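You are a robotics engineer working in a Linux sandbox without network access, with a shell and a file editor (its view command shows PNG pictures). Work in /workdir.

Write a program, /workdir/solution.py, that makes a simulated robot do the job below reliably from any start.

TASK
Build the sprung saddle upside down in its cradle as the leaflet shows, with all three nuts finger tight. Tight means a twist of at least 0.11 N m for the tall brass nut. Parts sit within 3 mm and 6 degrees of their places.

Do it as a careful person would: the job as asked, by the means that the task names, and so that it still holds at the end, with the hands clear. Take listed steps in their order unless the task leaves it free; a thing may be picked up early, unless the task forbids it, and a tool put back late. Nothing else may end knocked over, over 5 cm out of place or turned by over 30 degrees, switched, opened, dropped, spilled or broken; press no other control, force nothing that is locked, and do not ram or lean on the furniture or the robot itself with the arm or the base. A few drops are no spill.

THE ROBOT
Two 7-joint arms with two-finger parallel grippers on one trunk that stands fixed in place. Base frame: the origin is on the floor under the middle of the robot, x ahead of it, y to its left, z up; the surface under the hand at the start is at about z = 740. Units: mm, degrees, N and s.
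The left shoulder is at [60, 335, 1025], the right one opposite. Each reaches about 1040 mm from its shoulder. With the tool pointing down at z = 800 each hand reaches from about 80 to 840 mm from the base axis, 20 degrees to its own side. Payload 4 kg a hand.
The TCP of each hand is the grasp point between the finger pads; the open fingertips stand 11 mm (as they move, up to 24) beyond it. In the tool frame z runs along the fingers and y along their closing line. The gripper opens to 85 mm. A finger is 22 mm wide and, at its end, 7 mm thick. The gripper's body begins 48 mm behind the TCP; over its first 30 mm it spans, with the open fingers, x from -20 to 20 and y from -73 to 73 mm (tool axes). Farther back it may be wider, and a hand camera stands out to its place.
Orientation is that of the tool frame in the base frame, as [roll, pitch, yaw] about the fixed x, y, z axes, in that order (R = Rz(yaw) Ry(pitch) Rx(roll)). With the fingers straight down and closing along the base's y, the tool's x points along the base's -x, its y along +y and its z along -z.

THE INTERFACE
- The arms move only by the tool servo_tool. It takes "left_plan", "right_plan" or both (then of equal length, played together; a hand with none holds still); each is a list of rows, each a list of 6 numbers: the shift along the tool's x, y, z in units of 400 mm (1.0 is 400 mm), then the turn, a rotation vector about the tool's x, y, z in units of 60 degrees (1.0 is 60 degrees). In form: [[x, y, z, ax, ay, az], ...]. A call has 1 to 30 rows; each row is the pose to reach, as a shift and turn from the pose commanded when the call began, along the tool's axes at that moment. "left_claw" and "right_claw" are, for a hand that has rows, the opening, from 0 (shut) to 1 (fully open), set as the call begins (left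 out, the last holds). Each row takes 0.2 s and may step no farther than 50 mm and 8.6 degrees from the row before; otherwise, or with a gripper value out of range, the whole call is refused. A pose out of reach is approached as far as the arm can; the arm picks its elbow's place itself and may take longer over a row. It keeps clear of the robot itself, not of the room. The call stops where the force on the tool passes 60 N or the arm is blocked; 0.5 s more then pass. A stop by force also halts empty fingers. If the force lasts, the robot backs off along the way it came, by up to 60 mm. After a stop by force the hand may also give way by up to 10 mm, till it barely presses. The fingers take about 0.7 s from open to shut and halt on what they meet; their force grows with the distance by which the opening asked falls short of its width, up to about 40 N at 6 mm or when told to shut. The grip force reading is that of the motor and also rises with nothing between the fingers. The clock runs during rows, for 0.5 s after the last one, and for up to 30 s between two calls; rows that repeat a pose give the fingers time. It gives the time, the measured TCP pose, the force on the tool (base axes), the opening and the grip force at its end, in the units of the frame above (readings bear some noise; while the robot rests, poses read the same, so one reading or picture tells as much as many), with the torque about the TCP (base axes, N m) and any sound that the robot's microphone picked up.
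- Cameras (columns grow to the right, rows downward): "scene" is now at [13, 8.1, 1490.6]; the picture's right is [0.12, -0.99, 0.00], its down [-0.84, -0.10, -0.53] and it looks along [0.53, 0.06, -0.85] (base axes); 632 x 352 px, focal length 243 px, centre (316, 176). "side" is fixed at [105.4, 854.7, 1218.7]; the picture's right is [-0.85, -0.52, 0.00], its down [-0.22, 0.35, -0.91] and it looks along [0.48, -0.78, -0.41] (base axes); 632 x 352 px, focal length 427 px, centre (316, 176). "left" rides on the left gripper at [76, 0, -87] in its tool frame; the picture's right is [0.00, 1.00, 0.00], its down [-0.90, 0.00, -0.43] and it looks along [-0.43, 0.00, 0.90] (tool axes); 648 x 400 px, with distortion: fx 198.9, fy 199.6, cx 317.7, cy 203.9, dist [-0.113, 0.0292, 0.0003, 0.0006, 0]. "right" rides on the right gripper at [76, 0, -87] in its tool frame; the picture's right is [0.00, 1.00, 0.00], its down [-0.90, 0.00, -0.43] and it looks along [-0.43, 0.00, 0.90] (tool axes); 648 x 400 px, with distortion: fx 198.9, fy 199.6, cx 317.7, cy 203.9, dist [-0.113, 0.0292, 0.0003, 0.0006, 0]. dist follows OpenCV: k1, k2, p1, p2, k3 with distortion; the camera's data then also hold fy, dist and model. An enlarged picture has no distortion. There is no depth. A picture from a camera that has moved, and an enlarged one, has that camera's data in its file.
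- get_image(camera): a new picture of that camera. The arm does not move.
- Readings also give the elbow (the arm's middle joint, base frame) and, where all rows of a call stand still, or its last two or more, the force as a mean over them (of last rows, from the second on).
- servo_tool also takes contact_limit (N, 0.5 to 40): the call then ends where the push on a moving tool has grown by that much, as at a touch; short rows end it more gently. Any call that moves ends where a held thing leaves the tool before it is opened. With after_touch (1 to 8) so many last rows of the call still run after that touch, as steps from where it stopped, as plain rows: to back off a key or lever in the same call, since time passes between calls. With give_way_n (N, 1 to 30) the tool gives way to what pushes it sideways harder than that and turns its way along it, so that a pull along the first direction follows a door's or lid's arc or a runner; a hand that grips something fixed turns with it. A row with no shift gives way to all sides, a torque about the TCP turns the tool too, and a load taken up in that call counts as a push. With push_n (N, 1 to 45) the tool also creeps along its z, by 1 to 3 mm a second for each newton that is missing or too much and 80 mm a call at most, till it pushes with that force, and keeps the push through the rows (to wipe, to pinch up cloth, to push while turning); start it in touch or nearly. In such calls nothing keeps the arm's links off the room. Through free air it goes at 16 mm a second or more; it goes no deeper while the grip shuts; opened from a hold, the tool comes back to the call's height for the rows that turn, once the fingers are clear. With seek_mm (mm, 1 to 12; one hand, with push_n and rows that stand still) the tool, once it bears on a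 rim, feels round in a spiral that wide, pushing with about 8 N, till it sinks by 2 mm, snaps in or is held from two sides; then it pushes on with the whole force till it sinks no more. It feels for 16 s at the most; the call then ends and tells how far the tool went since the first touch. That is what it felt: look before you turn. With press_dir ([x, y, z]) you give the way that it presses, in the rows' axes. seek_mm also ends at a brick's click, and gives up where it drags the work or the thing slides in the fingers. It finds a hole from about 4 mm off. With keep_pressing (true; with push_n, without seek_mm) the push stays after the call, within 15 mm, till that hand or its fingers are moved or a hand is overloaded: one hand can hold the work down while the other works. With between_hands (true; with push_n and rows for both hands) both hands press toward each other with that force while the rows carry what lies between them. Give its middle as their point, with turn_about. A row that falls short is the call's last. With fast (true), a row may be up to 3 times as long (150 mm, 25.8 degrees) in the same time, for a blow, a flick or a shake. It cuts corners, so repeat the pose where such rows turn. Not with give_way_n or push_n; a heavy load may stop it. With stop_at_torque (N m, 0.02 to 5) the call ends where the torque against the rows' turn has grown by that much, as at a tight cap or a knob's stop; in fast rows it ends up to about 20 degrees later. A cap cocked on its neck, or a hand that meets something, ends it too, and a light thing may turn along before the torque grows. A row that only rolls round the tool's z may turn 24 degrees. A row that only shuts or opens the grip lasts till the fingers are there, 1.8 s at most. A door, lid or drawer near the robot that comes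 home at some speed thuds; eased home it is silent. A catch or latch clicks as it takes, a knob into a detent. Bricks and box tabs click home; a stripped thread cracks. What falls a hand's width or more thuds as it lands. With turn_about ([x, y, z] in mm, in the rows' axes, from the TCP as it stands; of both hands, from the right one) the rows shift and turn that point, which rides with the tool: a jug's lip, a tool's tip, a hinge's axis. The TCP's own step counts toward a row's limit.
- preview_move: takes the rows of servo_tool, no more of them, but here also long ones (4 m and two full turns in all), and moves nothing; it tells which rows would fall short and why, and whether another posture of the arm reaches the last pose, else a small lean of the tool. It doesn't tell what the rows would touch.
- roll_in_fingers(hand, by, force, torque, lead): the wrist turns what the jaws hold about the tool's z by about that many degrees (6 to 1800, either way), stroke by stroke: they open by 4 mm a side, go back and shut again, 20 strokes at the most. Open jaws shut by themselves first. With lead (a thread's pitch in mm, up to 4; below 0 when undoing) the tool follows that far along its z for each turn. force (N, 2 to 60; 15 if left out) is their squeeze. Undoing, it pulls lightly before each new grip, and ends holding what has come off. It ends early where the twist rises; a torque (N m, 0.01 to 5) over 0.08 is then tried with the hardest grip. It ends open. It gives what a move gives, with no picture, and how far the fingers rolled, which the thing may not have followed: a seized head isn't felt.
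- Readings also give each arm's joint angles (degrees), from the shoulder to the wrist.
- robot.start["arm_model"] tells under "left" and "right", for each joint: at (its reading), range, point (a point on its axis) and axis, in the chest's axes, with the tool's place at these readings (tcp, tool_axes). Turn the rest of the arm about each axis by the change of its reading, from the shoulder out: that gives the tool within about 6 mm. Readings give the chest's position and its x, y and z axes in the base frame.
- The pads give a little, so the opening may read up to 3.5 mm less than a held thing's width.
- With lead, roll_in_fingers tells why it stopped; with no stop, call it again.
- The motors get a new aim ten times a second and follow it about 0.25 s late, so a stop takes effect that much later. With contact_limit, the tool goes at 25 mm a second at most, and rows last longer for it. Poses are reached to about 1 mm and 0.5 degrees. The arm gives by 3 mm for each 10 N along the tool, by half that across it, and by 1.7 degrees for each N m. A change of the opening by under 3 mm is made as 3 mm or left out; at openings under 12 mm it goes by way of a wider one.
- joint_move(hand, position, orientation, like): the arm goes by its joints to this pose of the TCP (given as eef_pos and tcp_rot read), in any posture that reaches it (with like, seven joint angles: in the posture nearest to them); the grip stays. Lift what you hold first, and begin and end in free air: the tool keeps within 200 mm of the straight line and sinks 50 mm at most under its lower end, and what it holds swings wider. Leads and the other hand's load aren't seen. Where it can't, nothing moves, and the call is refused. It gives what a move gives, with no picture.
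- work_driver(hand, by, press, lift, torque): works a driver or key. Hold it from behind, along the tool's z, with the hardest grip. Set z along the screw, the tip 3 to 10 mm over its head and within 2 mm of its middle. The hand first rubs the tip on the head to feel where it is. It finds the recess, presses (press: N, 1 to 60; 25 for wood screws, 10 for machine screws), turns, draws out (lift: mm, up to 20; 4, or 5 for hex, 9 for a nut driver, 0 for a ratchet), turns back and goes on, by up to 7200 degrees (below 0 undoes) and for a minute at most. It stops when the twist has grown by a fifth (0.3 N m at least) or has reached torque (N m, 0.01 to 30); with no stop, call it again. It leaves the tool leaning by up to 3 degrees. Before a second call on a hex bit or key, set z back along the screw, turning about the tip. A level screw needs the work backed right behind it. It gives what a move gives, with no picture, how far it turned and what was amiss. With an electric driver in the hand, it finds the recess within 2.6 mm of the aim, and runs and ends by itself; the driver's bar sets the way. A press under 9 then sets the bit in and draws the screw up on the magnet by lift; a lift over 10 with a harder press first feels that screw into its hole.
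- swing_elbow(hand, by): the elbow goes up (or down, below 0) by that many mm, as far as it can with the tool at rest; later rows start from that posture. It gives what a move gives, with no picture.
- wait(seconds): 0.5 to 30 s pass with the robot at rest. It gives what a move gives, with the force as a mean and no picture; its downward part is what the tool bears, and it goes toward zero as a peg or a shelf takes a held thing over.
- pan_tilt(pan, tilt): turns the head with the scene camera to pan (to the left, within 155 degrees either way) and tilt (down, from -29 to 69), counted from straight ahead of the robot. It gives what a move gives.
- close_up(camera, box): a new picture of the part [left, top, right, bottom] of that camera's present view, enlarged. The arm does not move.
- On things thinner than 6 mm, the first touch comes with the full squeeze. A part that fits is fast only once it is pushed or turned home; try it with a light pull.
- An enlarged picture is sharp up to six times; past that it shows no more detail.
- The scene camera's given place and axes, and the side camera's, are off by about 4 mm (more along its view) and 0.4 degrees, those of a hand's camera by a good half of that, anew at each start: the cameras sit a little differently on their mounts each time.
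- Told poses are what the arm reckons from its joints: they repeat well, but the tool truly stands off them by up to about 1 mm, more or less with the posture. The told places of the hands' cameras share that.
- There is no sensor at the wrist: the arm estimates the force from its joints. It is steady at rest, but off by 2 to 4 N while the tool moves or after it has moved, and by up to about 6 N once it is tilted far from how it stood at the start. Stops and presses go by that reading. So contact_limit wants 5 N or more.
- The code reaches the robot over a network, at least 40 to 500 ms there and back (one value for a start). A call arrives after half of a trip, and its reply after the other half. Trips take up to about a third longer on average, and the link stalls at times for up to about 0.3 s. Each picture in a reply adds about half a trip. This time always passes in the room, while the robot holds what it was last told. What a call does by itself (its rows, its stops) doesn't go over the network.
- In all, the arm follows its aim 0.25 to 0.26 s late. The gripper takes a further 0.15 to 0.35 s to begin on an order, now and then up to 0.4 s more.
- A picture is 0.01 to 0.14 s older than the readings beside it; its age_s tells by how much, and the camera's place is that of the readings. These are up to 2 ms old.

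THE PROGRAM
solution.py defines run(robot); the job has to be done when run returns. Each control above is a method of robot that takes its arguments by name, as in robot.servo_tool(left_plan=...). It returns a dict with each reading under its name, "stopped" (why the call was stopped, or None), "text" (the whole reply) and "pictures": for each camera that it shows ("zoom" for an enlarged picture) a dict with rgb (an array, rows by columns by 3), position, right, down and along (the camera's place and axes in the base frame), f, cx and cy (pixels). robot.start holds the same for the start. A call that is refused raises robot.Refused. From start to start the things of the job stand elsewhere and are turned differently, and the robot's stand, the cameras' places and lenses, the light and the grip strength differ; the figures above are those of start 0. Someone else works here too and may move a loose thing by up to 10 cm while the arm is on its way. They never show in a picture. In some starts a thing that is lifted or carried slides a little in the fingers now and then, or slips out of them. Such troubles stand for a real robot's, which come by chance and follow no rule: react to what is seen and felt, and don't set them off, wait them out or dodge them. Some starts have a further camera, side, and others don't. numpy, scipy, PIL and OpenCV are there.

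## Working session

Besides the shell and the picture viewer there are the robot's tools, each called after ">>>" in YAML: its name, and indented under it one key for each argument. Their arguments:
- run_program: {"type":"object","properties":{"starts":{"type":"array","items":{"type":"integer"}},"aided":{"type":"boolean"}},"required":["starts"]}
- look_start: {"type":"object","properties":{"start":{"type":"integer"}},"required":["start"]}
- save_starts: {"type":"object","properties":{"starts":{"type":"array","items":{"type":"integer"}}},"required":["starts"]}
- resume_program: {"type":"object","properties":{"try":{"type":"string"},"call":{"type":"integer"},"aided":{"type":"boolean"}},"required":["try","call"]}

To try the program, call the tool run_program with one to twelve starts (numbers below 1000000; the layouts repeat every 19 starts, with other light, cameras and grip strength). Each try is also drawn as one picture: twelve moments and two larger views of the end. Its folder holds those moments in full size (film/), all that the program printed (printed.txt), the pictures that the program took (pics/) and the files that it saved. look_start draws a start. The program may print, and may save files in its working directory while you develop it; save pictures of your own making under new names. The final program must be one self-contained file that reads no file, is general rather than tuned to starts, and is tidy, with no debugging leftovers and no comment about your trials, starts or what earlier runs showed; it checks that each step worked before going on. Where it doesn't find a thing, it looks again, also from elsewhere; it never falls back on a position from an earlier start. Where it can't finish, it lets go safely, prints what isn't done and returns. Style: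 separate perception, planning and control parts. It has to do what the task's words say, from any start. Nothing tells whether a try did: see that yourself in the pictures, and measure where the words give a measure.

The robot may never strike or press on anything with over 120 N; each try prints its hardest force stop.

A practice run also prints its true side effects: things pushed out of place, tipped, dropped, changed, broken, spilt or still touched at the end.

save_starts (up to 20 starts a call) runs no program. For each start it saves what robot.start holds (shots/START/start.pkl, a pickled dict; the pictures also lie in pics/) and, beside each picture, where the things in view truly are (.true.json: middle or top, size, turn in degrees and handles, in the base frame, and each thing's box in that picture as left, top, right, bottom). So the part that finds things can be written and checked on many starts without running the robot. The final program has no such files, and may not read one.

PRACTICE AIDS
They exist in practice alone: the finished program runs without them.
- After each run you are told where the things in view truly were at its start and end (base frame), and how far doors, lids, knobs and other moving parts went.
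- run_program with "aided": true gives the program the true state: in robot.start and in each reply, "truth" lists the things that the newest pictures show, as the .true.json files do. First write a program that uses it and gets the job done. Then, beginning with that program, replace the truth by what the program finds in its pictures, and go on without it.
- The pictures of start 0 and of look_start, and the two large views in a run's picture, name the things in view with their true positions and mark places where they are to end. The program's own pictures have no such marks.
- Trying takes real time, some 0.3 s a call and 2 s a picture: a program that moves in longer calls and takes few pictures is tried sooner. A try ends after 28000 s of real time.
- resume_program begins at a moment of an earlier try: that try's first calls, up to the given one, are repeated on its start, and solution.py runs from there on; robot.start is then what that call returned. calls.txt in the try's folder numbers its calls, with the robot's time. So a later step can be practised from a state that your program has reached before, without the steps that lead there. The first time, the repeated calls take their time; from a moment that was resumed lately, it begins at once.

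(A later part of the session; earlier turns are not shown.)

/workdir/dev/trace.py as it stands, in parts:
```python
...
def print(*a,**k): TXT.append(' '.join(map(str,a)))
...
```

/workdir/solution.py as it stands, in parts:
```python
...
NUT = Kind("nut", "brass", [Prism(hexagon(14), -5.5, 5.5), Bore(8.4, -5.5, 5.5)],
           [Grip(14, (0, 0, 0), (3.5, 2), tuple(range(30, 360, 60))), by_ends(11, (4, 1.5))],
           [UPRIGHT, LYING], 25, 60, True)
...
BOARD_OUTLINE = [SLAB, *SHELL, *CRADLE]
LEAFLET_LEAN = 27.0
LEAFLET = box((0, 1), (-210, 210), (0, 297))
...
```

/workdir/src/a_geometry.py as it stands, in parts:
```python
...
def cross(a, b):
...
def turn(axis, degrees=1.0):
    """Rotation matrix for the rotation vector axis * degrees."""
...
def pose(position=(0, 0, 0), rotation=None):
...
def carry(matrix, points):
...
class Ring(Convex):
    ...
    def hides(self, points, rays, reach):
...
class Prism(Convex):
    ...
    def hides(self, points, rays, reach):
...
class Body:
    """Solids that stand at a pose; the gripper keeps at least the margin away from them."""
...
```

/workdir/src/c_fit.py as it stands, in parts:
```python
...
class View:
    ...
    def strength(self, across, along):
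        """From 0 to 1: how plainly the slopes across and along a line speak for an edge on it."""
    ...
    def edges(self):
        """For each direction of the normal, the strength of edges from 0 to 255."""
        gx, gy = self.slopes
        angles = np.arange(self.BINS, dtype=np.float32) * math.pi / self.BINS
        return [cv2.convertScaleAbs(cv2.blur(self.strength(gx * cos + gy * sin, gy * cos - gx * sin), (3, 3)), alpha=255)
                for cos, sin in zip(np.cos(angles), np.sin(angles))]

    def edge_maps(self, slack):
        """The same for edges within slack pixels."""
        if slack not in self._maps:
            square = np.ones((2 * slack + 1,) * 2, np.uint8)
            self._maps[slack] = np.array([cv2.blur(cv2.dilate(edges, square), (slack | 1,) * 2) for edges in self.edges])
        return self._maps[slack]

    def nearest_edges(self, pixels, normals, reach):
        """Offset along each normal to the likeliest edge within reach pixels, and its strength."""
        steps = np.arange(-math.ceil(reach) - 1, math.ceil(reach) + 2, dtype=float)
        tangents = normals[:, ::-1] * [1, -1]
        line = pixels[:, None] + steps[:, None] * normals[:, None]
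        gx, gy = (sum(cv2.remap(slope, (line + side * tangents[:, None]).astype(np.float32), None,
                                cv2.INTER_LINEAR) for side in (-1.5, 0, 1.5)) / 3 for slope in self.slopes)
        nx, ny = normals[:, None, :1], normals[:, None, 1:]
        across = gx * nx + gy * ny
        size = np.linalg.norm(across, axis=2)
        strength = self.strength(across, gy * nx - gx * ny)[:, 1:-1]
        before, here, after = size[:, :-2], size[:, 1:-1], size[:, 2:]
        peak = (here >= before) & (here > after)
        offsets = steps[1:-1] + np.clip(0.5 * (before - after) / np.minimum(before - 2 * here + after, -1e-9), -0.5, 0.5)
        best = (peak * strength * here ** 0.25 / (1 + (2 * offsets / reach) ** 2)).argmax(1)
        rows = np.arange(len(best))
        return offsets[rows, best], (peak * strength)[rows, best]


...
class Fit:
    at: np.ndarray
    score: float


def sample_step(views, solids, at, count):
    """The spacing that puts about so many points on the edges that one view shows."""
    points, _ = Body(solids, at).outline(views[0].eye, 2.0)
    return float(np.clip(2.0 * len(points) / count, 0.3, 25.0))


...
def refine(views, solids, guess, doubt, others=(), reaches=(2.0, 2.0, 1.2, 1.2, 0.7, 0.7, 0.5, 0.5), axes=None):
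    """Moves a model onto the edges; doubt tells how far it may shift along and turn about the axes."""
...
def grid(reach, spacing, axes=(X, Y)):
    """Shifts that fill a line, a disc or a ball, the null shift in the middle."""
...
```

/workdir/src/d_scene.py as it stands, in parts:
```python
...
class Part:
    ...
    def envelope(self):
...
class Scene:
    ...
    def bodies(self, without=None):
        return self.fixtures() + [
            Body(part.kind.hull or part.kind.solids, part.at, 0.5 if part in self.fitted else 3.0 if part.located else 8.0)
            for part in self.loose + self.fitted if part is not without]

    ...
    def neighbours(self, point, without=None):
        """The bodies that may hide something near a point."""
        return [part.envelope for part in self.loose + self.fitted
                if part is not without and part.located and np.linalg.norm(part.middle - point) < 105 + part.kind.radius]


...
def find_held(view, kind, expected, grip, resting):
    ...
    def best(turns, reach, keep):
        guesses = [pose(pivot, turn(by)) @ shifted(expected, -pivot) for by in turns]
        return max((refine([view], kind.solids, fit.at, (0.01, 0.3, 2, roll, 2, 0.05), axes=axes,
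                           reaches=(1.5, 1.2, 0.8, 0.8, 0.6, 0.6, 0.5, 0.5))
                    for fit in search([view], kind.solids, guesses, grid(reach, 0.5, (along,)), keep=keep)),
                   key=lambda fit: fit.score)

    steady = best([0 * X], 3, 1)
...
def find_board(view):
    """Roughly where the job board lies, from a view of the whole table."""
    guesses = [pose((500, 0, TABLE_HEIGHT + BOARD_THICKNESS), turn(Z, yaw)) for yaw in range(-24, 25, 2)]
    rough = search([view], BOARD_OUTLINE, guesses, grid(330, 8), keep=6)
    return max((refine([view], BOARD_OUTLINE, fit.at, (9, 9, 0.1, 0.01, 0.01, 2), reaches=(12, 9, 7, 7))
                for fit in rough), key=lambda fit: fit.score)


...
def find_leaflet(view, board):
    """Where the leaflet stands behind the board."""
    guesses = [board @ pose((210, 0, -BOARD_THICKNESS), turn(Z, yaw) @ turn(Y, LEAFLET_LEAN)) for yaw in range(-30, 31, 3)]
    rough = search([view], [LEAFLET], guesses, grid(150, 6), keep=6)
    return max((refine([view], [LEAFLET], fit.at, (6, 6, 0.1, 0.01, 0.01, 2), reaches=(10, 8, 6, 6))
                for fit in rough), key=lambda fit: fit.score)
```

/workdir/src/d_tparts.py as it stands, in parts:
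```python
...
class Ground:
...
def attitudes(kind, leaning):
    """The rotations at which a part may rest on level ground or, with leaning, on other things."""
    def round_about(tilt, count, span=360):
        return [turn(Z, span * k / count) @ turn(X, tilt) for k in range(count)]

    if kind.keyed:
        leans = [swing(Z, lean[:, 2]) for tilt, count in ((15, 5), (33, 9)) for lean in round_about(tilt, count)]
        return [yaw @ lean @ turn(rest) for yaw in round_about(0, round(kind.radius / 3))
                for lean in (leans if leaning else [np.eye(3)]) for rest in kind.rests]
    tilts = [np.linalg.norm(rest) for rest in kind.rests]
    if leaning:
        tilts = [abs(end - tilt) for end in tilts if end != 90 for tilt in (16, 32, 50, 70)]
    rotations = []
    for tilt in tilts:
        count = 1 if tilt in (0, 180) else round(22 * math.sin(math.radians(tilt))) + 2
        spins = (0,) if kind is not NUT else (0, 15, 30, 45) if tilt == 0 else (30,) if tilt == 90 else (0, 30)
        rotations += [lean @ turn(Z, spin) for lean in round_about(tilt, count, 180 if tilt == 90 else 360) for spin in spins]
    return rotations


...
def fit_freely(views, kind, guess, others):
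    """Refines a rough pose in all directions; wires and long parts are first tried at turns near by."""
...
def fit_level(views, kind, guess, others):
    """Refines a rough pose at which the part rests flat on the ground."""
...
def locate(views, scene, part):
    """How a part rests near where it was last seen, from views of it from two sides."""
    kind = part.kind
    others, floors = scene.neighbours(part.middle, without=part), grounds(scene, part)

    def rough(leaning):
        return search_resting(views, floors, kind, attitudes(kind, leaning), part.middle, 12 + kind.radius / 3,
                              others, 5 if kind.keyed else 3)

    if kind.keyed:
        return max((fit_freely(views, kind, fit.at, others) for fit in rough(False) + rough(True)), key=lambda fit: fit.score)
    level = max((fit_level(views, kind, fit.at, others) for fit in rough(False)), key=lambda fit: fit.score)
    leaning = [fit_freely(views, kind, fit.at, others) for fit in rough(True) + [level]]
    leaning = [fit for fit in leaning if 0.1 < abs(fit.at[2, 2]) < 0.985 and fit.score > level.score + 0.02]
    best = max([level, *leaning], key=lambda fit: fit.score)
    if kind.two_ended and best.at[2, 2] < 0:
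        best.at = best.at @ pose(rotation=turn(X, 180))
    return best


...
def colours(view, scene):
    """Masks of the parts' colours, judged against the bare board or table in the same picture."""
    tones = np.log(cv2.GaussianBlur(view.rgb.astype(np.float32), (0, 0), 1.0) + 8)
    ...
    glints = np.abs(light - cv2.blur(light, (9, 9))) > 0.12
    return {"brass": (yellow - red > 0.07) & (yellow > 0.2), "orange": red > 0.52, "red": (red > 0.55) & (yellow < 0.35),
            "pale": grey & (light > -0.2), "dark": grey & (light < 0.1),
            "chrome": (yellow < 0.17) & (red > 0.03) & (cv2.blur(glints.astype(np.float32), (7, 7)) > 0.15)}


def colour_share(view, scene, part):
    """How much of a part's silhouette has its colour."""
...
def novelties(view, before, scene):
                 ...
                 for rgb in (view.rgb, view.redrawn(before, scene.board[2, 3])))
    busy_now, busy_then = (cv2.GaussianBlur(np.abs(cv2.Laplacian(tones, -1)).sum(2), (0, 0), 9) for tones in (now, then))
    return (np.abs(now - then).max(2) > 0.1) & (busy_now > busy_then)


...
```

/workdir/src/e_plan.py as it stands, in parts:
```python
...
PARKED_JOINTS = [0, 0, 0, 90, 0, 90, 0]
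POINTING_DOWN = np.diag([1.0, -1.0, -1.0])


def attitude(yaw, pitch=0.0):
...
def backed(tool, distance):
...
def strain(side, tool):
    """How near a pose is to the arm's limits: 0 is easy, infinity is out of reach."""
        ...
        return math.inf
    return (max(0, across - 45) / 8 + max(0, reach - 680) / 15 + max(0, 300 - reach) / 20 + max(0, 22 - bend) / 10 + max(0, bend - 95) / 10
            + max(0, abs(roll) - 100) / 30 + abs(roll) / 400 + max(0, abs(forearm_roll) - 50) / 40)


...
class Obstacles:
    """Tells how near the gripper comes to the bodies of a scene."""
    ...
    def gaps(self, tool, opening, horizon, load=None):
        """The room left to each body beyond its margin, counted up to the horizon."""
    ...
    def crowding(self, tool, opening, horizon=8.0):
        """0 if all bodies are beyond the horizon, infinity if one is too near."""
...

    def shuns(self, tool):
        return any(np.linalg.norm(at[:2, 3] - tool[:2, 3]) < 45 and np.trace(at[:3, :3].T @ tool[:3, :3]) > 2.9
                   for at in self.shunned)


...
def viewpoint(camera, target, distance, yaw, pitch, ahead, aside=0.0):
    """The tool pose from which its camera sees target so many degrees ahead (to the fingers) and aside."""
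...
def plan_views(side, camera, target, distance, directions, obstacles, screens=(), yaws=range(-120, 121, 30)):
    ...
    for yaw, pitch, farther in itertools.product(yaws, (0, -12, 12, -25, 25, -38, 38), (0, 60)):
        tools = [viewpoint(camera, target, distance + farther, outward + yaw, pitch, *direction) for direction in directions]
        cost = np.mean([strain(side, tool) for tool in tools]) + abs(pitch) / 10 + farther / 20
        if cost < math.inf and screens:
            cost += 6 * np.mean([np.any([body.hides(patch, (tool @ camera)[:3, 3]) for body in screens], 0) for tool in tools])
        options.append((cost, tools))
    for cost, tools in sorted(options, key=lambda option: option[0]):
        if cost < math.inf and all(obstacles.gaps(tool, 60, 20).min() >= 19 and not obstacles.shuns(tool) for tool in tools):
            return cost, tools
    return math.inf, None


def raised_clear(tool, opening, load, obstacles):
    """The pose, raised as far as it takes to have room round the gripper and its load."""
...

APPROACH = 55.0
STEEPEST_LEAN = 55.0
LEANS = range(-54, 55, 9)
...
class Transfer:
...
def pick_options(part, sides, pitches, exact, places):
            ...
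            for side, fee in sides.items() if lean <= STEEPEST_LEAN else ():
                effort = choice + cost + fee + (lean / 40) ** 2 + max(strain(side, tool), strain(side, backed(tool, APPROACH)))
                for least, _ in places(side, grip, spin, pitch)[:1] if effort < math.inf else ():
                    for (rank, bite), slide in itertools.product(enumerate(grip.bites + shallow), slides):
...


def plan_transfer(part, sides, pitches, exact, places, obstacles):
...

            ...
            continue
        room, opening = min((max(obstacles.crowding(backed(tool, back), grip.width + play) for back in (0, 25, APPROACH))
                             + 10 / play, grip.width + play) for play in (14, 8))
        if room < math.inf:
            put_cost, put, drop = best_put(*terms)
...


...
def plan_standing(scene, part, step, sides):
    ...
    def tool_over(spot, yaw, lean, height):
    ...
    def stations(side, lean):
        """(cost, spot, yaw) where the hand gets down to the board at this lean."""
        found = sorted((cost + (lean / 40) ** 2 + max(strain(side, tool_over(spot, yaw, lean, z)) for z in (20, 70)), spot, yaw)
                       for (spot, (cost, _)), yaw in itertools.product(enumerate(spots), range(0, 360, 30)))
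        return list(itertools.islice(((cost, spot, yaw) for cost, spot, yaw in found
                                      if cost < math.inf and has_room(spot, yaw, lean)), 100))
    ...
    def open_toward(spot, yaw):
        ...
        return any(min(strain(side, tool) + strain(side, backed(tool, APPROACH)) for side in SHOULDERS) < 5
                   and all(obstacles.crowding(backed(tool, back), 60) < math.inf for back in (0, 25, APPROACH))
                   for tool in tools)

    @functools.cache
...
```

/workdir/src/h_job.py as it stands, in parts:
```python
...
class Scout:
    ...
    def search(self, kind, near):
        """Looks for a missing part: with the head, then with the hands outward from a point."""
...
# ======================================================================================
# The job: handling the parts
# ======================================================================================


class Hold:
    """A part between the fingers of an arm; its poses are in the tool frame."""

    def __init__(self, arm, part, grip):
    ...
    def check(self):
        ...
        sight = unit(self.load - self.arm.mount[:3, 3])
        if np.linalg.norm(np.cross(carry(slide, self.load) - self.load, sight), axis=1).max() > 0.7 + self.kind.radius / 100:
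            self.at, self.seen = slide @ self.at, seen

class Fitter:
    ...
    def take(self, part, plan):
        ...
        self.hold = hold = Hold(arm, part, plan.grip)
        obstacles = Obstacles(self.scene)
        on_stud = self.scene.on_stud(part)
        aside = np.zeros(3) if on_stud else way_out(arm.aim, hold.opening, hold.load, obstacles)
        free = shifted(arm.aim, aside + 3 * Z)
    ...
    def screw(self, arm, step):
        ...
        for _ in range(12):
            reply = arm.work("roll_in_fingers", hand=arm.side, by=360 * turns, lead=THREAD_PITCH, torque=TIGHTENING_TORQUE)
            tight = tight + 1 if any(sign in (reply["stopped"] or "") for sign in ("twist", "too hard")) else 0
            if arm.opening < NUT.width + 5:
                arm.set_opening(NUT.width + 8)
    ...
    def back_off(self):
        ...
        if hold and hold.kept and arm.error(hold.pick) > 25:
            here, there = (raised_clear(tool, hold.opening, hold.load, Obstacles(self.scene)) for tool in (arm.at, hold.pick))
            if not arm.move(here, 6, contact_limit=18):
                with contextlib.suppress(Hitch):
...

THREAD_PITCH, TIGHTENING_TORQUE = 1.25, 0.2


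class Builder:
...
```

```bash
cd /workdir; cp -r src dev/src_027; python3 - <<'E'
def sub(f,a,b):
    s=open('src/'+f).read(); assert s.count(a)==1,(f,a,s.count(a)); open('src/'+f,'w').write(s.replace(a,b))
sub('c_fit.py','''        return [cv2.convertScaleAbs(cv2.blur(self.strength(gx * cos + gy * sin, gy * cos - gx * sin), (3, 3)), alpha=255)
                for cos, sin in zip(np.cos(angles), np.sin(angles))]
''','''        strengths = (self.strength(gx * cos + gy * sin, gy * cos - gx * sin)
                     for cos, sin in zip(np.cos(angles), np.sin(angles)))
        return [cv2.convertScaleAbs(cv2.blur(strength, (3, 3)), alpha=255) for strength in strengths]
''')
sub('c_fit.py','''np.array([cv2.blur(cv2.dilate(edges, square), (slack | 1,) * 2) for edges in self.edges])
''','''np.array([cv2.blur(cv2.dilate(edges, square), (slack | 1,) * 2)
                                          for edges in self.edges])
''')
sub('c_fit.py','''        offsets = steps[1:-1] + np.clip(0.5 * (before - after) / np.minimum(before - 2 * here + after, -1e-9), -0.5, 0.5)
''','''        curvature = np.minimum(before - 2 * here + after, -1e-9)
        offsets = steps[1:-1] + np.clip(0.5 * (before - after) / curvature, -0.5, 0.5)
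''')
sub('d_scene.py','''            Body(part.kind.hull or part.kind.solids, part.at, 0.5 if part in self.fitted else 3.0 if part.located else 8.0)
''','''            Body(part.envelope.solids, part.at, 0.5 if part in self.fitted else 3.0 if part.located else 8.0)
''')
sub('d_scene.py','''        return [part.envelope for part in self.loose + self.fitted
                if part is not without and part.located and np.linalg.norm(part.middle - point) < 105 + part.kind.radius]
''','''        return [part.envelope for part in self.loose + self.fitted if part is not without and part.located
                and np.linalg.norm(part.middle - point) < 105 + part.kind.radius]
''')
sub('d_scene.py','''turn(Y, LEAFLET_LEAN)) for yaw in range(-30, 31, 3)]
''','''turn(Y, LEAFLET_LEAN))
               for yaw in range(-30, 31, 3)]
''')
sub('d_tparts.py','''        rotations += [lean @ turn(Z, spin) for lean in round_about(tilt, count, 180 if tilt == 90 else 360) for spin in spins]
''','''        leans = round_about(tilt, count, 180 if tilt == 90 else 360)
        rotations += [lean @ turn(Z, spin) for lean in leans for spin in turns]
''')
sub('d_tparts.py','''        spins = (0,) if kind is not NUT else''','''        turns = (0,) if kind is not NUT else''')
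sub('d_tparts.py','''        return max((fit_freely(views, kind, fit.at, others) for fit in rough(False) + rough(True)), key=lambda fit: fit.score)
    level = max((fit_level(views, kind, fit.at, others) for fit in rough(False)), key=lambda fit: fit.score)
''','''        return best_fit(fit_freely(views, kind, fit.at, others) for fit in rough(False) + rough(True))
    level = best_fit(fit_level(views, kind, fit.at, others) for fit in rough(False))
''')
sub('d_tparts.py','''    best = max([level, *leaning], key=lambda fit: fit.score)
''','''    best = best_fit([level, *leaning])
''')
sub('c_fit.py','''    score: float


''','''    score: float


def best_fit(fits):
    return max(fits, key=lambda fit: fit.score)


''')
sub('d_scene.py','''        return max((refine([view], kind.solids, fit.at, (0.01, 0.3, 2, roll, 2, 0.05), axes=axes,
                           reaches=(1.5, 1.2, 0.8, 0.8, 0.6, 0.6, 0.5, 0.5))
                    for fit in search([view], kind.solids, guesses, grid(reach, 0.5, (along,)), keep=keep)),
                   key=lambda fit: fit.score)
''','''        return best_fit(refine([view], kind.solids, fit.at, (0.01, 0.3, 2, roll, 2, 0.05), axes=axes,
                               reaches=(1.5, 1.2, 0.8, 0.8, 0.6, 0.6, 0.5, 0.5))
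                        for fit in search([view], kind.solids, guesses, grid(reach, 0.5, (along,)), keep=keep))
''')
sub('d_scene.py','''    return max((refine([view], BOARD_OUTLINE, fit.at, (9, 9, 0.1, 0.01, 0.01, 2), reaches=(12, 9, 7, 7))
                for fit in rough), key=lambda fit: fit.score)
''','''    return best_fit(refine([view], BOARD_OUTLINE, fit.at, (9, 9, 0.1, 0.01, 0.01, 2), reaches=(12, 9, 7, 7))
                    for fit in rough)
''')
sub('d_scene.py','''    return max((refine([view], [LEAFLET], fit.at, (6, 6, 0.1, 0.01, 0.01, 2), reaches=(10, 8, 6, 6))
                for fit in rough), key=lambda fit: fit.score)
''','''    return best_fit(refine([view], [LEAFLET], fit.at, (6, 6, 0.1, 0.01, 0.01, 2), reaches=(10, 8, 6, 6))
                    for fit in rough)
''')
sub('d_tparts.py','''    return {"brass": (yellow - red > 0.07) & (yellow > 0.2), "orange": red > 0.52, "red": (red > 0.55) & (yellow < 0.35),
            "pale": grey & (light > -0.2), "dark": grey & (light < 0.1),
''','''    return {"brass": (yellow - red > 0.07) & (yellow > 0.2),
            "orange": red > 0.52,
            "red": (red > 0.55) & (yellow < 0.35),
            "pale": grey & (light > -0.2),
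            "dark": grey & (light < 0.1),
''')
sub('d_tparts.py','''(0, 0), 9) for tones in (now, then))
''','''(0, 0), 9)
                           for tones in (now, then))
''')
sub('e_plan.py','''    return (max(0, across - 45) / 8 + max(0, reach - 680) / 15 + max(0, 300 - reach) / 20 + max(0, 22 - bend) / 10 + max(0, bend - 95) / 10
''','''    return (max(0, across - 45) / 8 + max(0, reach - 680) / 15 + max(0, 300 - reach) / 20
            + max(0, 22 - bend) / 10 + max(0, bend - 95) / 10
''')
sub('e_plan.py','''        tools = [viewpoint(camera, target, distance + farther, outward + yaw, pitch, *direction) for direction in directions]
''','''        tools = [viewpoint(camera, target, distance + farther, outward + yaw, pitch, *way) for way in directions]
''')
sub('e_plan.py','''            cost += 6 * np.mean([np.any([body.hides(patch, (tool @ camera)[:3, 3]) for body in screens], 0) for tool in tools])
''','''            eyes = [(tool @ camera)[:3, 3] for tool in tools]
            cost += 6 * np.mean([np.any([body.hides(patch, eye) for body in screens], 0) for eye in eyes])
''')
sub('e_plan.py','''        if cost < math.inf and all(obstacles.gaps(tool, 60, 20).min() >= 19 and not obstacles.shuns(tool) for tool in tools):
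''','''        if cost < math.inf and all(obstacles.gaps(tool, 60, 20).min() >= 19 and not obstacles.shuns(tool)
                                   for tool in tools):
''')
sub('e_plan.py','''                effort = choice + cost + fee + (lean / 40) ** 2 + max(strain(side, tool), strain(side, backed(tool, APPROACH)))
''','''                effort = (choice + cost + fee + (lean / 40) ** 2
                          + max(strain(side, tool), strain(side, backed(tool, APPROACH))))
''')
sub('e_plan.py','''        room, opening = min((max(obstacles.crowding(backed(tool, back), grip.width + play) for back in (0, 25, APPROACH))
                             + 10 / play, grip.width + play) for play in (14, 8))
''','''        room, opening = min((obstacles.approach_crowding(tool, grip.width + play) + 10 / play, grip.width + play)
                            for play in (14, 8))
''')
sub('e_plan.py','''    def shuns(self, tool):
''','''    def approach_crowding(self, tool, opening):
        """The worst crowding on the way in to a pose."""
        return max(self.crowding(backed(tool, back), opening) for back in (0, 25, APPROACH))

    def shuns(self, tool):
''')
sub('e_plan.py','''                   and all(obstacles.crowding(backed(tool, back), 60) < math.inf for back in (0, 25, APPROACH))
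                   for tool in tools)
''','''                   and obstacles.approach_crowding(tool, 60) < math.inf for tool in tools)
''')
sub('e_plan.py','''APPROACH = 55.0
''','')
sub('e_plan.py','''POINTING_DOWN = np.diag([1.0, -1.0, -1.0])
''','''POINTING_DOWN = np.diag([1.0, -1.0, -1.0])
APPROACH = 55.0     # the fingers come in straight over this distance
''')
sub('e_plan.py','''        found = sorted((cost + (lean / 40) ** 2 + max(strain(side, tool_over(spot, yaw, lean, z)) for z in (20, 70)), spot, yaw)
                       for (spot, (cost, _)), yaw in itertools.product(enumerate(spots), range(0, 360, 30)))
''','''        def effort(spot, yaw):
            return max(strain(side, tool_over(spot, yaw, lean, height)) for height in (20, 70))

        found = sorted((cost + (lean / 40) ** 2 + effort(spot, yaw), spot, yaw)
                       for (spot, (cost, _)), yaw in itertools.product(enumerate(spots), range(0, 360, 30)))
''')
sub('h_job.py','''        if np.linalg.norm(np.cross(carry(slide, self.load) - self.load, sight), axis=1).max() > 0.7 + self.kind.radius / 100:
''','''        across_sight = np.linalg.norm(np.cross(carry(slide, self.load) - self.load, sight), axis=1)
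        if across_sight.max() > 0.7 + self.kind.radius / 100:
''')
sub('h_job.py','''by=360 * turns, lead=THREAD_PITCH, torque=TIGHTENING_TORQUE)
''','''by=360 * turns, lead=THREAD_PITCH,
                             torque=TIGHTENING_TORQUE)
''')
sub('h_job.py','''            here, there = (raised_clear(tool, hold.opening, hold.load, Obstacles(self.scene)) for tool in (arm.at, hold.pick))
''','''            obstacles = Obstacles(self.scene)
            here, there = (raised_clear(tool, hold.opening, hold.load, obstacles) for tool in (arm.at, hold.pick))
''')
sub('h_job.py','''THREAD_PITCH, TIGHTENING_TORQUE = 1.25, 0.2

''','')
sub('h_job.py','''# The job: handling the parts
# ======================================================================================

''','''# The job: handling the parts
# ======================================================================================

THREAD_PITCH = 1.25
TIGHTENING_TORQUE = 0.2     # N m, well over the 0.11 that counts as finger tight

''')
s=open('src/a_geometry.py').read()
open('src/a_geometry.py','w').write('''"""Builds the sprung saddle upside down in its cradle, in the order of the leaflet.

Perception fits the edges of solid models to close-ups from the head and the hands. Planning chooses
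grasps and routes that the arms can reach without touching anything. Control plays them on the robot.
The job goes through the steps, checks each one by eye, and finds a part anew if it has been moved or lost.
"""

'''+s)
E
awk 'length>120{print FILENAME":"FNR": "$0}' src/*.py; grep -n -B4 -A4 "^class Builder" src/h_job.py; cd dev; python3 build.py; python3 -c "
import importlib.util,sys
sp=importlib.util.spec_from_file_location('s','/workdir/solution.py'); m=importlib.util.module_from_spec(sp); sys.modules['s']=m; sp.loader.exec_module(m); print('ok')"; rm -rf /workdir/__pycache__; diff <(cat src_027/*.py) <(cat ../src/*.py) | grep -c '^[<>]'
```

```text
396-# The job: step by step through the leaflet
397-# ======================================================================================
398-
399-
400:class Builder:
401-    """Works through the steps, and takes stock anew whenever one goes wrong."""
402-
403-    MOST_TRIES, MOST_SEARCHES = 30, 3
404-
ok
113
```

>>> run_program:
  starts: [313,314,315,316,317,318,319,320,321,322]

```text
start 313: the program ran to its end; ended at 1332 s after 480 calls; force stops 0; side effects: none; picture: runs/028_start313/film.png
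truly, at the start (base frame, mm): black spring seat middle [475.0, -265.0, 765.0], turned -90.0 degrees; orange buffer middle [267.0, -116.0, 767.0], turned 109.0 degrees; chrome coil spring middle [238.0, -196.0, 772.0], turned 114.0 degrees; silver spring cap middle [475.0, -340.0, 764.0], turned -90.0 degrees; black spring seat middle [405.0, -265.0, 765.0], turned -90.0 degrees; orange buffer middle [579.0, -363.0, 758.0], turned -13.0 degrees; chrome coil spring middle [326.0, -230.0, 772.0], turned -77.0 degrees; silver spring cap middle [405.0, -340.0, 764.0], turned -90.0 degrees; white nose bush middle [385.0, -445.0, 760.0], turned 91.0 degrees; black rail frame middle [350.0, 190.0, 780.0], turned 0.0 degrees; red reflector bracket middle [355.0, 330.0, 778.0], turned -90.0 degrees; tall brass nut middle [269.0, -479.0, 747.0], turned 0.0 degrees; tall brass nut middle [653.0, -408.0, 745.0], turned 76.0 degrees; tall brass nut middle [235.0, -404.0, 754.0], turned -34.0 degrees; saddle leaflet middle [679.0, -87.0, 873.0], turned -90.0 degrees; brown saddle top middle [405.0, -55.0, 803.0], turned -90.0 degrees
truly, at the end (base frame, mm): black spring seat middle [349.0, -133.0, 793.0], turned -105.0 degrees; orange buffer middle [459.0, -133.0, 815.0], turned -11.0 degrees; chrome coil spring middle [348.0, -134.0, 816.0], turned 98.0 degrees; silver spring cap middle [349.0, -133.0, 838.0], turned -61.0 degrees; black spring seat middle [459.0, -133.0, 793.0], turned -30.0 degrees; orange buffer middle [350.0, -133.0, 815.0], turned -58.0 degrees; chrome coil spring middle [460.0, -133.0, 816.0], turned -73.0 degrees; silver spring cap middle [459.0, -133.0, 838.0], turned -60.0 degrees; white nose bush middle [405.0, 43.0, 800.0], turned 150.0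 degrees; black rail frame middle [405.0, -45.0, 830.0], turned -90.0 degrees; red reflector bracket middle [405.0, -133.0, 863.0], turned -90.0 degrees; tall brass nut middle [405.0, 43.0, 820.0], turned -88.0 degrees; tall brass nut middle [459.0, -133.0, 854.0], turned 84.0 degrees; tall brass nut middle [349.0, -133.0, 854.0], turned -32.0 degrees
The saddle is built and its three nuts are tight.

start 314: the program ran to its end; ended at 1400 s after 475 calls; force stops 0; side effects: none; picture: runs/028_start314/film.png
truly, at the start (base frame, mm): black spring seat middle [625.0, -165.0, 765.0], turned -90.0 degrees; orange buffer middle [349.0, -259.0, 758.0], turned -150.0 degrees; chrome coil spring middle [613.0, -421.0, 763.0], turned 66.0 degrees; silver spring cap middle [625.0, -240.0, 764.0], turned -90.0 degrees; black spring seat middle [555.0, -165.0, 765.0], turned -90.0 degrees; orange buffer middle [422.0, 21.0, 767.0], turned 17.0 degrees; chrome coil spring middle [353.0, -72.0, 763.0], turned 161.0 degrees; silver spring cap middle [555.0, -240.0, 764.0], turned -90.0 degrees; white nose bush middle [674.0, -331.0, 760.0], turned 141.0 degrees; black rail frame middle [500.0, 290.0, 780.0], turned 0.0 degrees; red reflector bracket middle [505.0, 430.0, 778.0], turned -90.0 degrees; tall brass nut middle [492.0, -286.0, 754.0], turned 148.0 degrees; tall brass nut middle [429.0, -156.0, 754.0], turned 21.0 degrees; tall brass nut middle [689.0, -268.0, 747.0], turned 98.0 degrees; brown saddle top middle [555.0, 45.0, 803.0], turned -90.0 degrees; saddle job board middle [525.0, 45.0, 768.0], turned -90.0 degrees
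truly, at the end (base frame, mm): black spring seat middle [500.0, -32.0, 793.0], turned -105.0 degrees; orange buffer middle [500.0, -33.0, 815.0], turned -120.0 degrees; chrome coil spring middle [610.0, -32.0, 816.0], turned 109.0 degrees; silver spring cap middle [500.0, -32.0, 838.0], turned -76.0 degrees; black spring seat middle [610.0, -32.0, 793.0], turned -105.0 degrees; orange buffer middle [610.0, -32.0, 815.0], turned -14.0 degrees; chrome coil spring middle [501.0, -32.0, 816.0], turned 155.0 degrees; silver spring cap middle [610.0, -32.0, 838.0], turned -76.0 degrees; white nose bush middle [556.0, 144.0, 800.0], turned -175.0 degrees; black rail frame middle [556.0, 56.0, 830.0], turned -90.0 degrees; red reflector bracket middle [556.0, -32.0, 863.0], turned -90.0 degrees; tall brass nut middle [500.0, -32.0, 854.0], turned 146.0 degrees; tall brass nut middle [610.0, -33.0, 854.0], turned -36.0 degrees; tall brass nut middle [555.0, 144.0, 820.0], turned -119.0 degrees
nut on the nose stud: the nut does not come up with the hand
The saddle is built and its three nuts are tight.

start 315: the program ran to its end; ended at 1444 s after 442 calls; force stops 0; side effects: none; picture: runs/028_start315/film.png
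truly, at the start (base frame, mm): black spring seat middle [575.0, -65.0, 765.0], turned -90.0 degrees; orange buffer middle [346.0, 184.0, 767.0], turned 8.0 degrees; chrome coil spring middle [377.0, -296.0, 763.0], turned 122.0 degrees; silver spring cap middle [575.0, -140.0, 764.0], turned -90.0 degrees; black spring seat middle [505.0, -65.0, 765.0], turned -90.0 degrees; orange buffer middle [598.0, -211.0, 767.0], turned -87.0 degrees; chrome coil spring middle [502.0, -284.0, 768.0], turned -37.0 degrees; silver spring cap middle [505.0, -140.0, 764.0], turned -90.0 degrees; white nose bush middle [609.0, -263.0, 760.0], turned 125.0 degrees; black rail frame middle [450.0, 390.0, 780.0], turned 0.0 degrees; red reflector bracket middle [455.0, 530.0, 778.0], turned -90.0 degrees; tall brass nut middle [333.0, -107.0, 754.0], turned 175.0 degrees; tall brass nut middle [524.0, -190.0, 754.0], turned -136.0 degrees; tall brass nut middle [400.0, -81.0, 754.0], turned 57.0 degrees; brown saddle top middle [505.0, 145.0, 803.0], turned -90.0 degrees; saddle job board middle [475.0, 145.0, 768.0], turned -90.0 degrees
truly, at the end (base frame, mm): black spring seat middle [450.0, 67.0, 793.0], turned -92.0 degrees; orange buffer middle [450.0, 67.0, 815.0], turned 8.0 degrees; chrome coil spring middle [559.0, 67.0, 816.0], turned 166.0 degrees; silver spring cap middle [450.0, 67.0, 838.0], turned -60.0 degrees; black spring seat middle [559.0, 67.0, 793.0], turned -88.0 degrees; orange buffer middle [559.0, 67.0, 815.0], turned -85.0 degrees; chrome coil spring middle [450.0, 67.0, 816.0], turned 93.0 degrees; silver spring cap middle [560.0, 67.0, 838.0], turned -30.0 degrees; white nose bush middle [506.0, 243.0, 800.0], turned 169.0 degrees; black rail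 frame middle [505.0, 155.0, 830.0], turned -90.0 degrees; red reflector bracket middle [505.0, 67.0, 863.0], turned -90.0 degrees; tall brass nut middle [505.0, 243.0, 820.0], turned -177.0 degrees; tall brass nut middle [560.0, 67.0, 854.0], turned -150.0 degrees; tall brass nut middle [450.0, 67.0, 854.0], turned 26.0 degrees
The saddle is built and its three nuts are tight.

start 316: the program ran to its end; ended at 1507 s after 512 calls; force stops 0; side effects: none; picture: runs/028_start316/film.png
truly, at the start (base frame, mm): black spring seat middle [575.0, -65.0, 765.0], turned -90.0 degrees; orange buffer middle [296.0, 80.0, 758.0], turned -126.0 degrees; chrome coil spring middle [307.0, -51.0, 768.0], turned 118.0 degrees; silver spring cap middle [575.0, -140.0, 764.0], turned -90.0 degrees; black spring seat middle [505.0, -65.0, 765.0], turned -90.0 degrees; orange buffer middle [363.0, 155.0, 767.0], turned -99.0 degrees; chrome coil spring middle [501.0, -308.0, 760.0], turned -166.0 degrees; silver spring cap middle [505.0, -140.0, 764.0], turned -90.0 degrees; white nose bush middle [333.0, -313.0, 751.0], turned 45.0 degrees; black rail frame middle [450.0, 390.0, 780.0], turned 0.0 degrees; red reflector bracket middle [455.0, 530.0, 778.0], turned -90.0 degrees; tall brass nut middle [399.0, -282.0, 747.0], turned -13.0 degrees; tall brass nut middle [624.0, -219.0, 754.0], turned -28.0 degrees; tall brass nut middle [458.0, -122.0, 754.0], turned -16.0 degrees; brown saddle top middle [505.0, 145.0, 803.0], turned -90.0 degrees; saddle job board middle [475.0, 145.0, 768.0], turned -90.0 degrees
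truly, at the end (base frame, mm): black spring seat middle [450.0, 67.0, 793.0], turned -91.0 degrees; orange buffer middle [449.0, 67.0, 815.0], turned -141.0 degrees; chrome coil spring middle [559.0, 67.0, 816.0], turned 143.0 degrees; silver spring cap middle [449.0, 67.0, 838.0], turned -60.0 degrees; black spring seat middle [559.0, 67.0, 793.0], turned -89.0 degrees; orange buffer middle [559.0, 67.0, 815.0], turned -84.0 degrees; chrome coil spring middle [449.0, 66.0, 816.0], turned -104.0 degrees; silver spring cap middle [559.0, 67.0, 838.0], turned -90.0 degrees; white nose bush middle [505.0, 243.0, 800.0], turned 150.0 degrees; black rail frame middle [505.0, 154.0, 830.0], turned -90.0 degrees; red reflector bracket middle [505.0, 67.0, 863.0], turned -91.0 degrees; tall brass nut middle [505.0, 243.0, 820.0], turned 122.0 degrees; tall brass nut middle [559.0, 67.0, 854.0], turned -23.0 degrees; tall brass nut middle [449.0, 67.0, 854.0], turned -31.0 degrees
nut on the far rear stud: the fingers did not close on the nut
The saddle is built and its three nuts are tight.

start 317: the program ran to its end; ended at 1231 s after 406 calls; force stops 0; side effects: none; picture: runs/028_start317/film.png
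truly, at the start (base frame, mm): black spring seat middle [525.0, -165.0, 765.0], turned -90.0 degrees; orange buffer middle [720.0, -318.0, 758.0], turned -148.0 degrees; chrome coil spring middle [308.0, -294.0, 772.0], turned -165.0 degrees; silver spring cap middle [525.0, -240.0, 764.0], turned -90.0 degrees; black spring seat middle [455.0, -165.0, 765.0], turned -90.0 degrees; orange buffer middle [568.0, -410.0, 758.0], turned -68.0 degrees; chrome coil spring middle [309.0, -33.0, 772.0], turned 137.0 degrees; silver spring cap middle [455.0, -240.0, 764.0], turned -90.0 degrees; white nose bush middle [696.0, -202.0, 751.0], turned 170.0 degrees; black rail frame middle [400.0, 290.0, 780.0], turned 0.0 degrees; red reflector bracket middle [405.0, 430.0, 778.0], turned -90.0 degrees; tall brass nut middle [366.0, -309.0, 754.0], turned 157.0 degrees; tall brass nut middle [529.0, -310.0, 754.0], turned -92.0 degrees; tall brass nut middle [523.0, -108.0, 754.0], turned 93.0 degrees; saddle leaflet middle [731.0, 76.0, 873.0], turned -83.0 degrees; brown saddle top middle [455.0, 45.0, 803.0], turned -90.0 degrees
truly, at the end (base frame, mm): black spring seat middle [400.0, -33.0, 793.0], turned -91.0 degrees; orange buffer middle [400.0, -33.0, 815.0], turned -103.0 degrees; chrome coil spring middle [510.0, -33.0, 816.0], turned -140.0 degrees; silver spring cap middle [400.0, -33.0, 838.0], turned -60.0 degrees; black spring seat middle [510.0, -33.0, 793.0], turned -105.0 degrees; orange buffer middle [510.0, -33.0, 815.0], turned -23.0 degrees; chrome coil spring middle [400.0, -33.0, 816.0], turned 161.0 degrees; silver spring cap middle [510.0, -33.0, 838.0], turned -75.0 degrees; white nose bush middle [455.0, 143.0, 800.0], turned 126.0 degrees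; black rail frame middle [455.0, 55.0, 830.0], turned -90.0 degrees; red reflector bracket middle [455.0, -33.0, 863.0], turned -90.0 degrees; tall brass nut middle [455.0, 143.0, 820.0], turned -179.0 degrees; tall brass nut middle [400.0, -33.0, 854.0], turned -95.0 degrees; tall brass nut middle [510.0, -33.0, 854.0], turned 102.0 degrees
The saddle is built and its three nuts are tight.

start 318: the program ran to its end; ended at 1212 s after 429 calls; force stops 0; side effects: none; picture: runs/028_start318/film.png
truly, at the start (base frame, mm): black spring seat middle [575.0, -165.0, 765.0], turned -90.0 degrees; orange buffer middle [407.0, -336.0, 767.0], turned -109.0 degrees; chrome coil spring middle [555.0, -423.0, 763.0], turned 147.0 degrees; silver spring cap middle [575.0, -240.0, 764.0], turned -90.0 degrees; black spring seat middle [505.0, -165.0, 765.0], turned -90.0 degrees; orange buffer middle [350.0, 51.0, 767.0], turned -32.0 degrees; chrome coil spring middle [300.0, -257.0, 767.0], turned 99.0 degrees; silver spring cap middle [505.0, -240.0, 764.0], turned -90.0 degrees; white nose bush middle [710.0, -257.0, 751.0], turned -15.0 degrees; black rail frame middle [450.0, 290.0, 780.0], turned 0.0 degrees; red reflector bracket middle [455.0, 430.0, 778.0], turned -90.0 degrees; tall brass nut middle [388.0, -411.0, 745.0], turned -132.0 degrees; tall brass nut middle [596.0, -338.0, 754.0], turned 10.0 degrees; tall brass nut middle [337.0, -190.0, 754.0], turned 119.0 degrees; brown saddle top middle [505.0, 45.0, 803.0], turned -90.0 degrees; saddle job board middle [475.0, 45.0, 768.0], turned -90.0 degrees
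truly, at the end (base frame, mm): black spring seat middle [450.0, -33.0, 793.0], turned -90.0 degrees; orange buffer middle [560.0, -33.0, 815.0], turned -79.0 degrees; chrome coil spring middle [560.0, -33.0, 816.0], turned -172.0 degrees; silver spring cap middle [450.0, -33.0, 838.0], turned -75.0 degrees; black spring seat middle [560.0, -33.0, 793.0], turned -105.0 degrees; orange buffer middle [451.0, -33.0, 815.0], turned -32.0 degrees; chrome coil spring middle [450.0, -33.0, 816.0], turned 173.0 degrees; silver spring cap middle [560.0, -33.0, 838.0], turned -75.0 degrees; white nose bush middle [506.0, 143.0, 800.0], turned 30.0 degrees; black rail frame middle [506.0, 55.0, 830.0], turned -90.0 degrees; red reflector bracket middle [505.0, -33.0, 863.0], turned -90.0 degrees; tall brass nut middle [505.0, 143.0, 820.0], turned -59.0 degrees; tall brass nut middle [560.0, -33.0, 854.0], turned 38.0 degrees; tall brass nut middle [450.0, -33.0, 854.0], turned 98.0 degrees
The saddle is built and its three nuts are tight.

start 319: the program ran to its end; ended at 1459 s after 514 calls; force stops 0; side effects: none; picture: runs/028_start319/film.png
truly, at the start (base frame, mm): black spring seat middle [625.0, -115.0, 765.0], turned -90.0 degrees; orange buffer middle [747.0, -151.0, 758.0], turned 8.0 degrees; chrome coil spring middle [493.0, -265.0, 772.0], turned 60.0 degrees; silver spring cap middle [625.0, -190.0, 764.0], turned -90.0 degrees; black spring seat middle [555.0, -115.0, 765.0], turned -90.0 degrees; orange buffer middle [430.0, -402.0, 758.0], turned 53.0 degrees; chrome coil spring middle [362.0, -253.0, 769.0], turned -103.0 degrees; silver spring cap middle [555.0, -190.0, 764.0], turned -90.0 degrees; white nose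 bush middle [420.0, -4.0, 760.0], turned 134.0 degrees; black rail frame middle [500.0, 340.0, 780.0], turned 0.0 degrees; red reflector bracket middle [505.0, 480.0, 778.0], turned -90.0 degrees; tall brass nut middle [648.0, -297.0, 754.0], turned -168.0 degrees; tall brass nut middle [595.0, -64.0, 754.0], turned -134.0 degrees; tall brass nut middle [671.0, -123.0, 754.0], turned 134.0 degrees; brown saddle top middle [555.0, 95.0, 803.0], turned -90.0 degrees; saddle job board middle [525.0, 95.0, 768.0], turned -90.0 degrees
truly, at the end (base frame, mm): black spring seat middle [500.0, 17.0, 793.0], turned -15.0 degrees; orange buffer middle [610.0, 17.0, 815.0], turned -47.0 degrees; chrome coil spring middle [611.0, 18.0, 816.0], turned 85.0 degrees; silver spring cap middle [500.0, 17.0, 838.0], turned -75.0 degrees; black spring seat middle [610.0, 18.0, 793.0], turned -107.0 degrees; orange buffer middle [500.0, 17.0, 815.0], turned 113.0 degrees; chrome coil spring middle [500.0, 17.0, 816.0], turned -55.0 degrees; silver spring cap middle [610.0, 17.0, 838.0], turned -75.0 degrees; white nose bush middle [555.0, 192.0, 800.0], turned -92.0 degrees; black rail frame middle [556.0, 105.0, 830.0], turned -90.0 degrees; red reflector bracket middle [555.0, 17.0, 863.0], turned -90.0 degrees; tall brass nut middle [610.0, 17.0, 854.0], turned -140.0 degrees; tall brass nut middle [500.0, 17.0, 854.0], turned -86.0 degrees; tall brass nut middle [555.0, 193.0, 820.0], turned 62.0 degrees
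buffer on the far rear stud: the fingers did not close on the buffer
nut on the nose stud: the nut is no longer where it was
The saddle is built and its three nuts are tight.

start 320: the program ran to its end; ended at 1315 s after 493 calls; force stops 0; side effects: none; picture: runs/028_start320/film.png
truly, at the start (base frame, mm): black spring seat middle [675.0, -165.0, 765.0], turned -90.0 degrees; orange buffer middle [410.0, -195.0, 758.0], turned 107.0 degrees; chrome coil spring middle [409.0, -284.0, 768.0], turned 170.0 degrees; silver spring cap middle [675.0, -240.0, 764.0], turned -90.0 degrees; black spring seat middle [605.0, -165.0, 765.0], turned -90.0 degrees; orange buffer middle [481.0, -319.0, 767.0], turned -102.0 degrees; chrome coil spring middle [745.0, -425.0, 763.0], turned 97.0 degrees; silver spring cap middle [605.0, -240.0, 764.0], turned -90.0 degrees; white nose bush middle [643.0, -315.0, 760.0], turned 18.0 degrees; black rail frame middle [550.0, 290.0, 780.0], turned 0.0 degrees; red reflector bracket middle [555.0, 430.0, 778.0], turned -90.0 degrees; tall brass nut middle [412.0, -98.0, 745.0], turned -127.0 degrees; tall brass nut middle [789.0, -239.0, 745.0], turned 29.0 degrees; tall brass nut middle [537.0, -115.0, 754.0], turned 76.0 degrees; brown saddle top middle [605.0, 45.0, 803.0], turned -90.0 degrees; saddle job board middle [575.0, 45.0, 768.0], turned -90.0 degrees
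truly, at the end (base frame, mm): black spring seat middle [549.0, -33.0, 793.0], turned -104.0 degrees; orange buffer middle [550.0, -33.0, 815.0], turned 122.0 degrees; chrome coil spring middle [550.0, -32.0, 816.0], turned -159.0 degrees; silver spring cap middle [549.0, -32.0, 838.0], turned -75.0 degrees; black spring seat middle [660.0, -33.0, 793.0], turned -106.0 degrees; orange buffer middle [660.0, -33.0, 815.0], turned -73.0 degrees; chrome coil spring middle [659.0, -33.0, 816.0], turned 141.0 degrees; silver spring cap middle [659.0, -34.0, 838.0], turned -76.0 degrees; white nose bush middle [606.0, 143.0, 800.0], turned 62.0 degrees; black rail frame middle [605.0, 54.0, 830.0], turned -90.0 degrees; red reflector bracket middle [605.0, -33.0, 863.0], turned -90.0 degrees; tall brass nut middle [549.0, -33.0, 854.0], turned -157.0 degrees; tall brass nut middle [605.0, 143.0, 820.0], turned 3.0 degrees; tall brass nut middle [659.0, -33.0, 854.0], turned 142.0 degrees
nut on the near rear stud: the nut does not get tight
The saddle is built and its three nuts are tight.

start 321: the program ran to its end; ended at 1253 s after 450 calls; force stops 0; side effects: none; picture: runs/028_start321/film.png
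truly, at the start (base frame, mm): black spring seat middle [525.0, -215.0, 765.0], turned -90.0 degrees; orange buffer middle [419.0, -350.0, 767.0], turned 152.0 degrees; chrome coil spring middle [300.0, -148.0, 772.0], turned -89.0 degrees; silver spring cap middle [525.0, -290.0, 764.0], turned -90.0 degrees; black spring seat middle [455.0, -215.0, 765.0], turned -90.0 degrees; orange buffer middle [312.0, -13.0, 767.0], turned 149.0 degrees; chrome coil spring middle [343.0, -474.0, 763.0], turned 10.0 degrees; silver spring cap middle [455.0, -290.0, 764.0], turned -90.0 degrees; white nose bush middle [699.0, -288.0, 751.0], turned -161.0 degrees; black rail frame middle [400.0, 240.0, 780.0], turned 0.0 degrees; red reflector bracket middle [405.0, 380.0, 778.0], turned -90.0 degrees; tall brass nut middle [241.0, -216.0, 745.0], turned -43.0 degrees; tall brass nut middle [303.0, -87.0, 754.0], turned 17.0 degrees; tall brass nut middle [634.0, -402.0, 745.0], turned 117.0 degrees; brown saddle top middle [455.0, -5.0, 803.0], turned -90.0 degrees; saddle job board middle [425.0, -5.0, 768.0], turned -90.0 degrees
truly, at the end (base frame, mm): black spring seat middle [400.0, -83.0, 793.0], turned -106.0 degrees; orange buffer middle [400.0, -83.0, 815.0], turned -179.0 degrees; chrome coil spring middle [509.0, -83.0, 816.0], turned -91.0 degrees; silver spring cap middle [400.0, -83.0, 838.0], turned -60.0 degrees; black spring seat middle [510.0, -83.0, 793.0], turned -106.0 degrees; orange buffer middle [510.0, -83.0, 815.0], turned 134.0 degrees; chrome coil spring middle [399.0, -82.0, 816.0], turned 60.0 degrees; silver spring cap middle [510.0, -83.0, 838.0], turned -61.0 degrees; white nose bush middle [455.0, 93.0, 800.0], turned -71.0 degrees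; black rail frame middle [455.0, 5.0, 830.0], turned -90.0 degrees; red reflector bracket middle [456.0, -84.0, 863.0], turned -90.0 degrees; tall brass nut middle [455.0, 93.0, 820.0], turned -62.0 degrees; tall brass nut middle [510.0, -83.0, 854.0], turned -77.0 degrees; tall brass nut middle [400.0, -83.0, 854.0], turned 147.0 degrees
nut on the far rear stud: the fingers did not close on the nut
The saddle is built and its three nuts are tight.

start 322: the program ran to its end; ended at 1316 s after 433 calls; force stops 0; side effects: none; picture: runs/028_start322/film.png
truly, at the start (base frame, mm): black spring seat middle [625.0, -65.0, 765.0], turned -90.0 degrees; orange buffer middle [383.0, 112.0, 767.0], turned -95.0 degrees; chrome coil spring middle [793.0, -169.0, 763.0], turned -52.0 degrees; silver spring cap middle [625.0, -140.0, 764.0], turned -90.0 degrees; black spring seat middle [555.0, -65.0, 765.0], turned -90.0 degrees; orange buffer middle [422.0, -253.0, 767.0], turned 103.0 degrees; chrome coil spring middle [391.0, -13.0, 772.0], turned -3.0 degrees; silver spring cap middle [555.0, -140.0, 764.0], turned -90.0 degrees; white nose bush middle [363.0, -128.0, 751.0], turned 23.0 degrees; black rail frame middle [500.0, 390.0, 780.0], turned 0.0 degrees; red reflector bracket middle [505.0, 530.0, 778.0], turned -90.0 degrees; tall brass nut middle [670.0, -235.0, 754.0], turned -110.0 degrees; tall brass nut middle [493.0, -324.0, 745.0], turned 121.0 degrees; tall brass nut middle [509.0, -115.0, 754.0], turned 75.0 degrees; brown saddle top middle [555.0, 145.0, 803.0], turned -90.0 degrees; saddle job board middle [525.0, 145.0, 768.0], turned -90.0 degrees
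truly, at the end (base frame, mm): black spring seat middle [500.0, 68.0, 793.0], turned -90.0 degrees; orange buffer middle [500.0, 67.0, 815.0], turned -95.0 degrees; chrome coil spring middle [500.0, 68.0, 816.0], turned 44.0 degrees; silver spring cap middle [500.0, 67.0, 838.0], turned -60.0 degrees; black spring seat middle [609.0, 67.0, 793.0], turned -75.0 degrees; orange buffer middle [610.0, 67.0, 815.0], turned 148.0 degrees; chrome coil spring middle [610.0, 67.0, 816.0], turned 6.0 degrees; silver spring cap middle [610.0, 68.0, 838.0], turned -75.0 degrees; white nose bush middle [556.0, 243.0, 800.0], turned 68.0 degrees; black rail frame middle [555.0, 156.0, 830.0], turned -90.0 degrees; red reflector bracket middle [555.0, 67.0, 863.0], turned -90.0 degrees; tall brass nut middle [500.0, 67.0, 854.0], turned -79.0 degrees; tall brass nut middle [555.0, 243.0, 820.0], turned -178.0 degrees; tall brass nut middle [610.0, 67.0, 854.0], turned 50.0 degrees
The saddle is built and its three nuts are tight.
```

```bash
cd /workdir; cp solution.py dev/solution_028.py; ls runs/028_start320 | head; ls runs/028_start320/pics | wc -l; grep -n "roll_in" runs/028_start320/calls.txt | cut -c1-260
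```

```text
calls.txt
film
film.png
pics
printed.txt
solution.py
306
359:359 599.5 s roll_in_fingers
362:362 662.2 s roll_in_fingers
365:365 695.1 s roll_in_fingers
368:368 734.8 s roll_in_fingers
371:371 755.6 s roll_in_fingers
410:410 864.6 s roll_in_fingers
413:413 937.4 s roll_in_fingers
416:416 970.0 s roll_in_fingers
419:419 1005.9 s roll_in_fingers
433:433 1035.6 s roll_in_fingers
436:436 1048.0 s roll_in_fingers
476:476 1161.4 s roll_in_fingers
479:479 1234.2 s roll_in_fingers
482:482 1267.1 s roll_in_fingers
485:485 1294.0 s roll_in_fingers
488:488 1306.6 s roll_in_fingers
```

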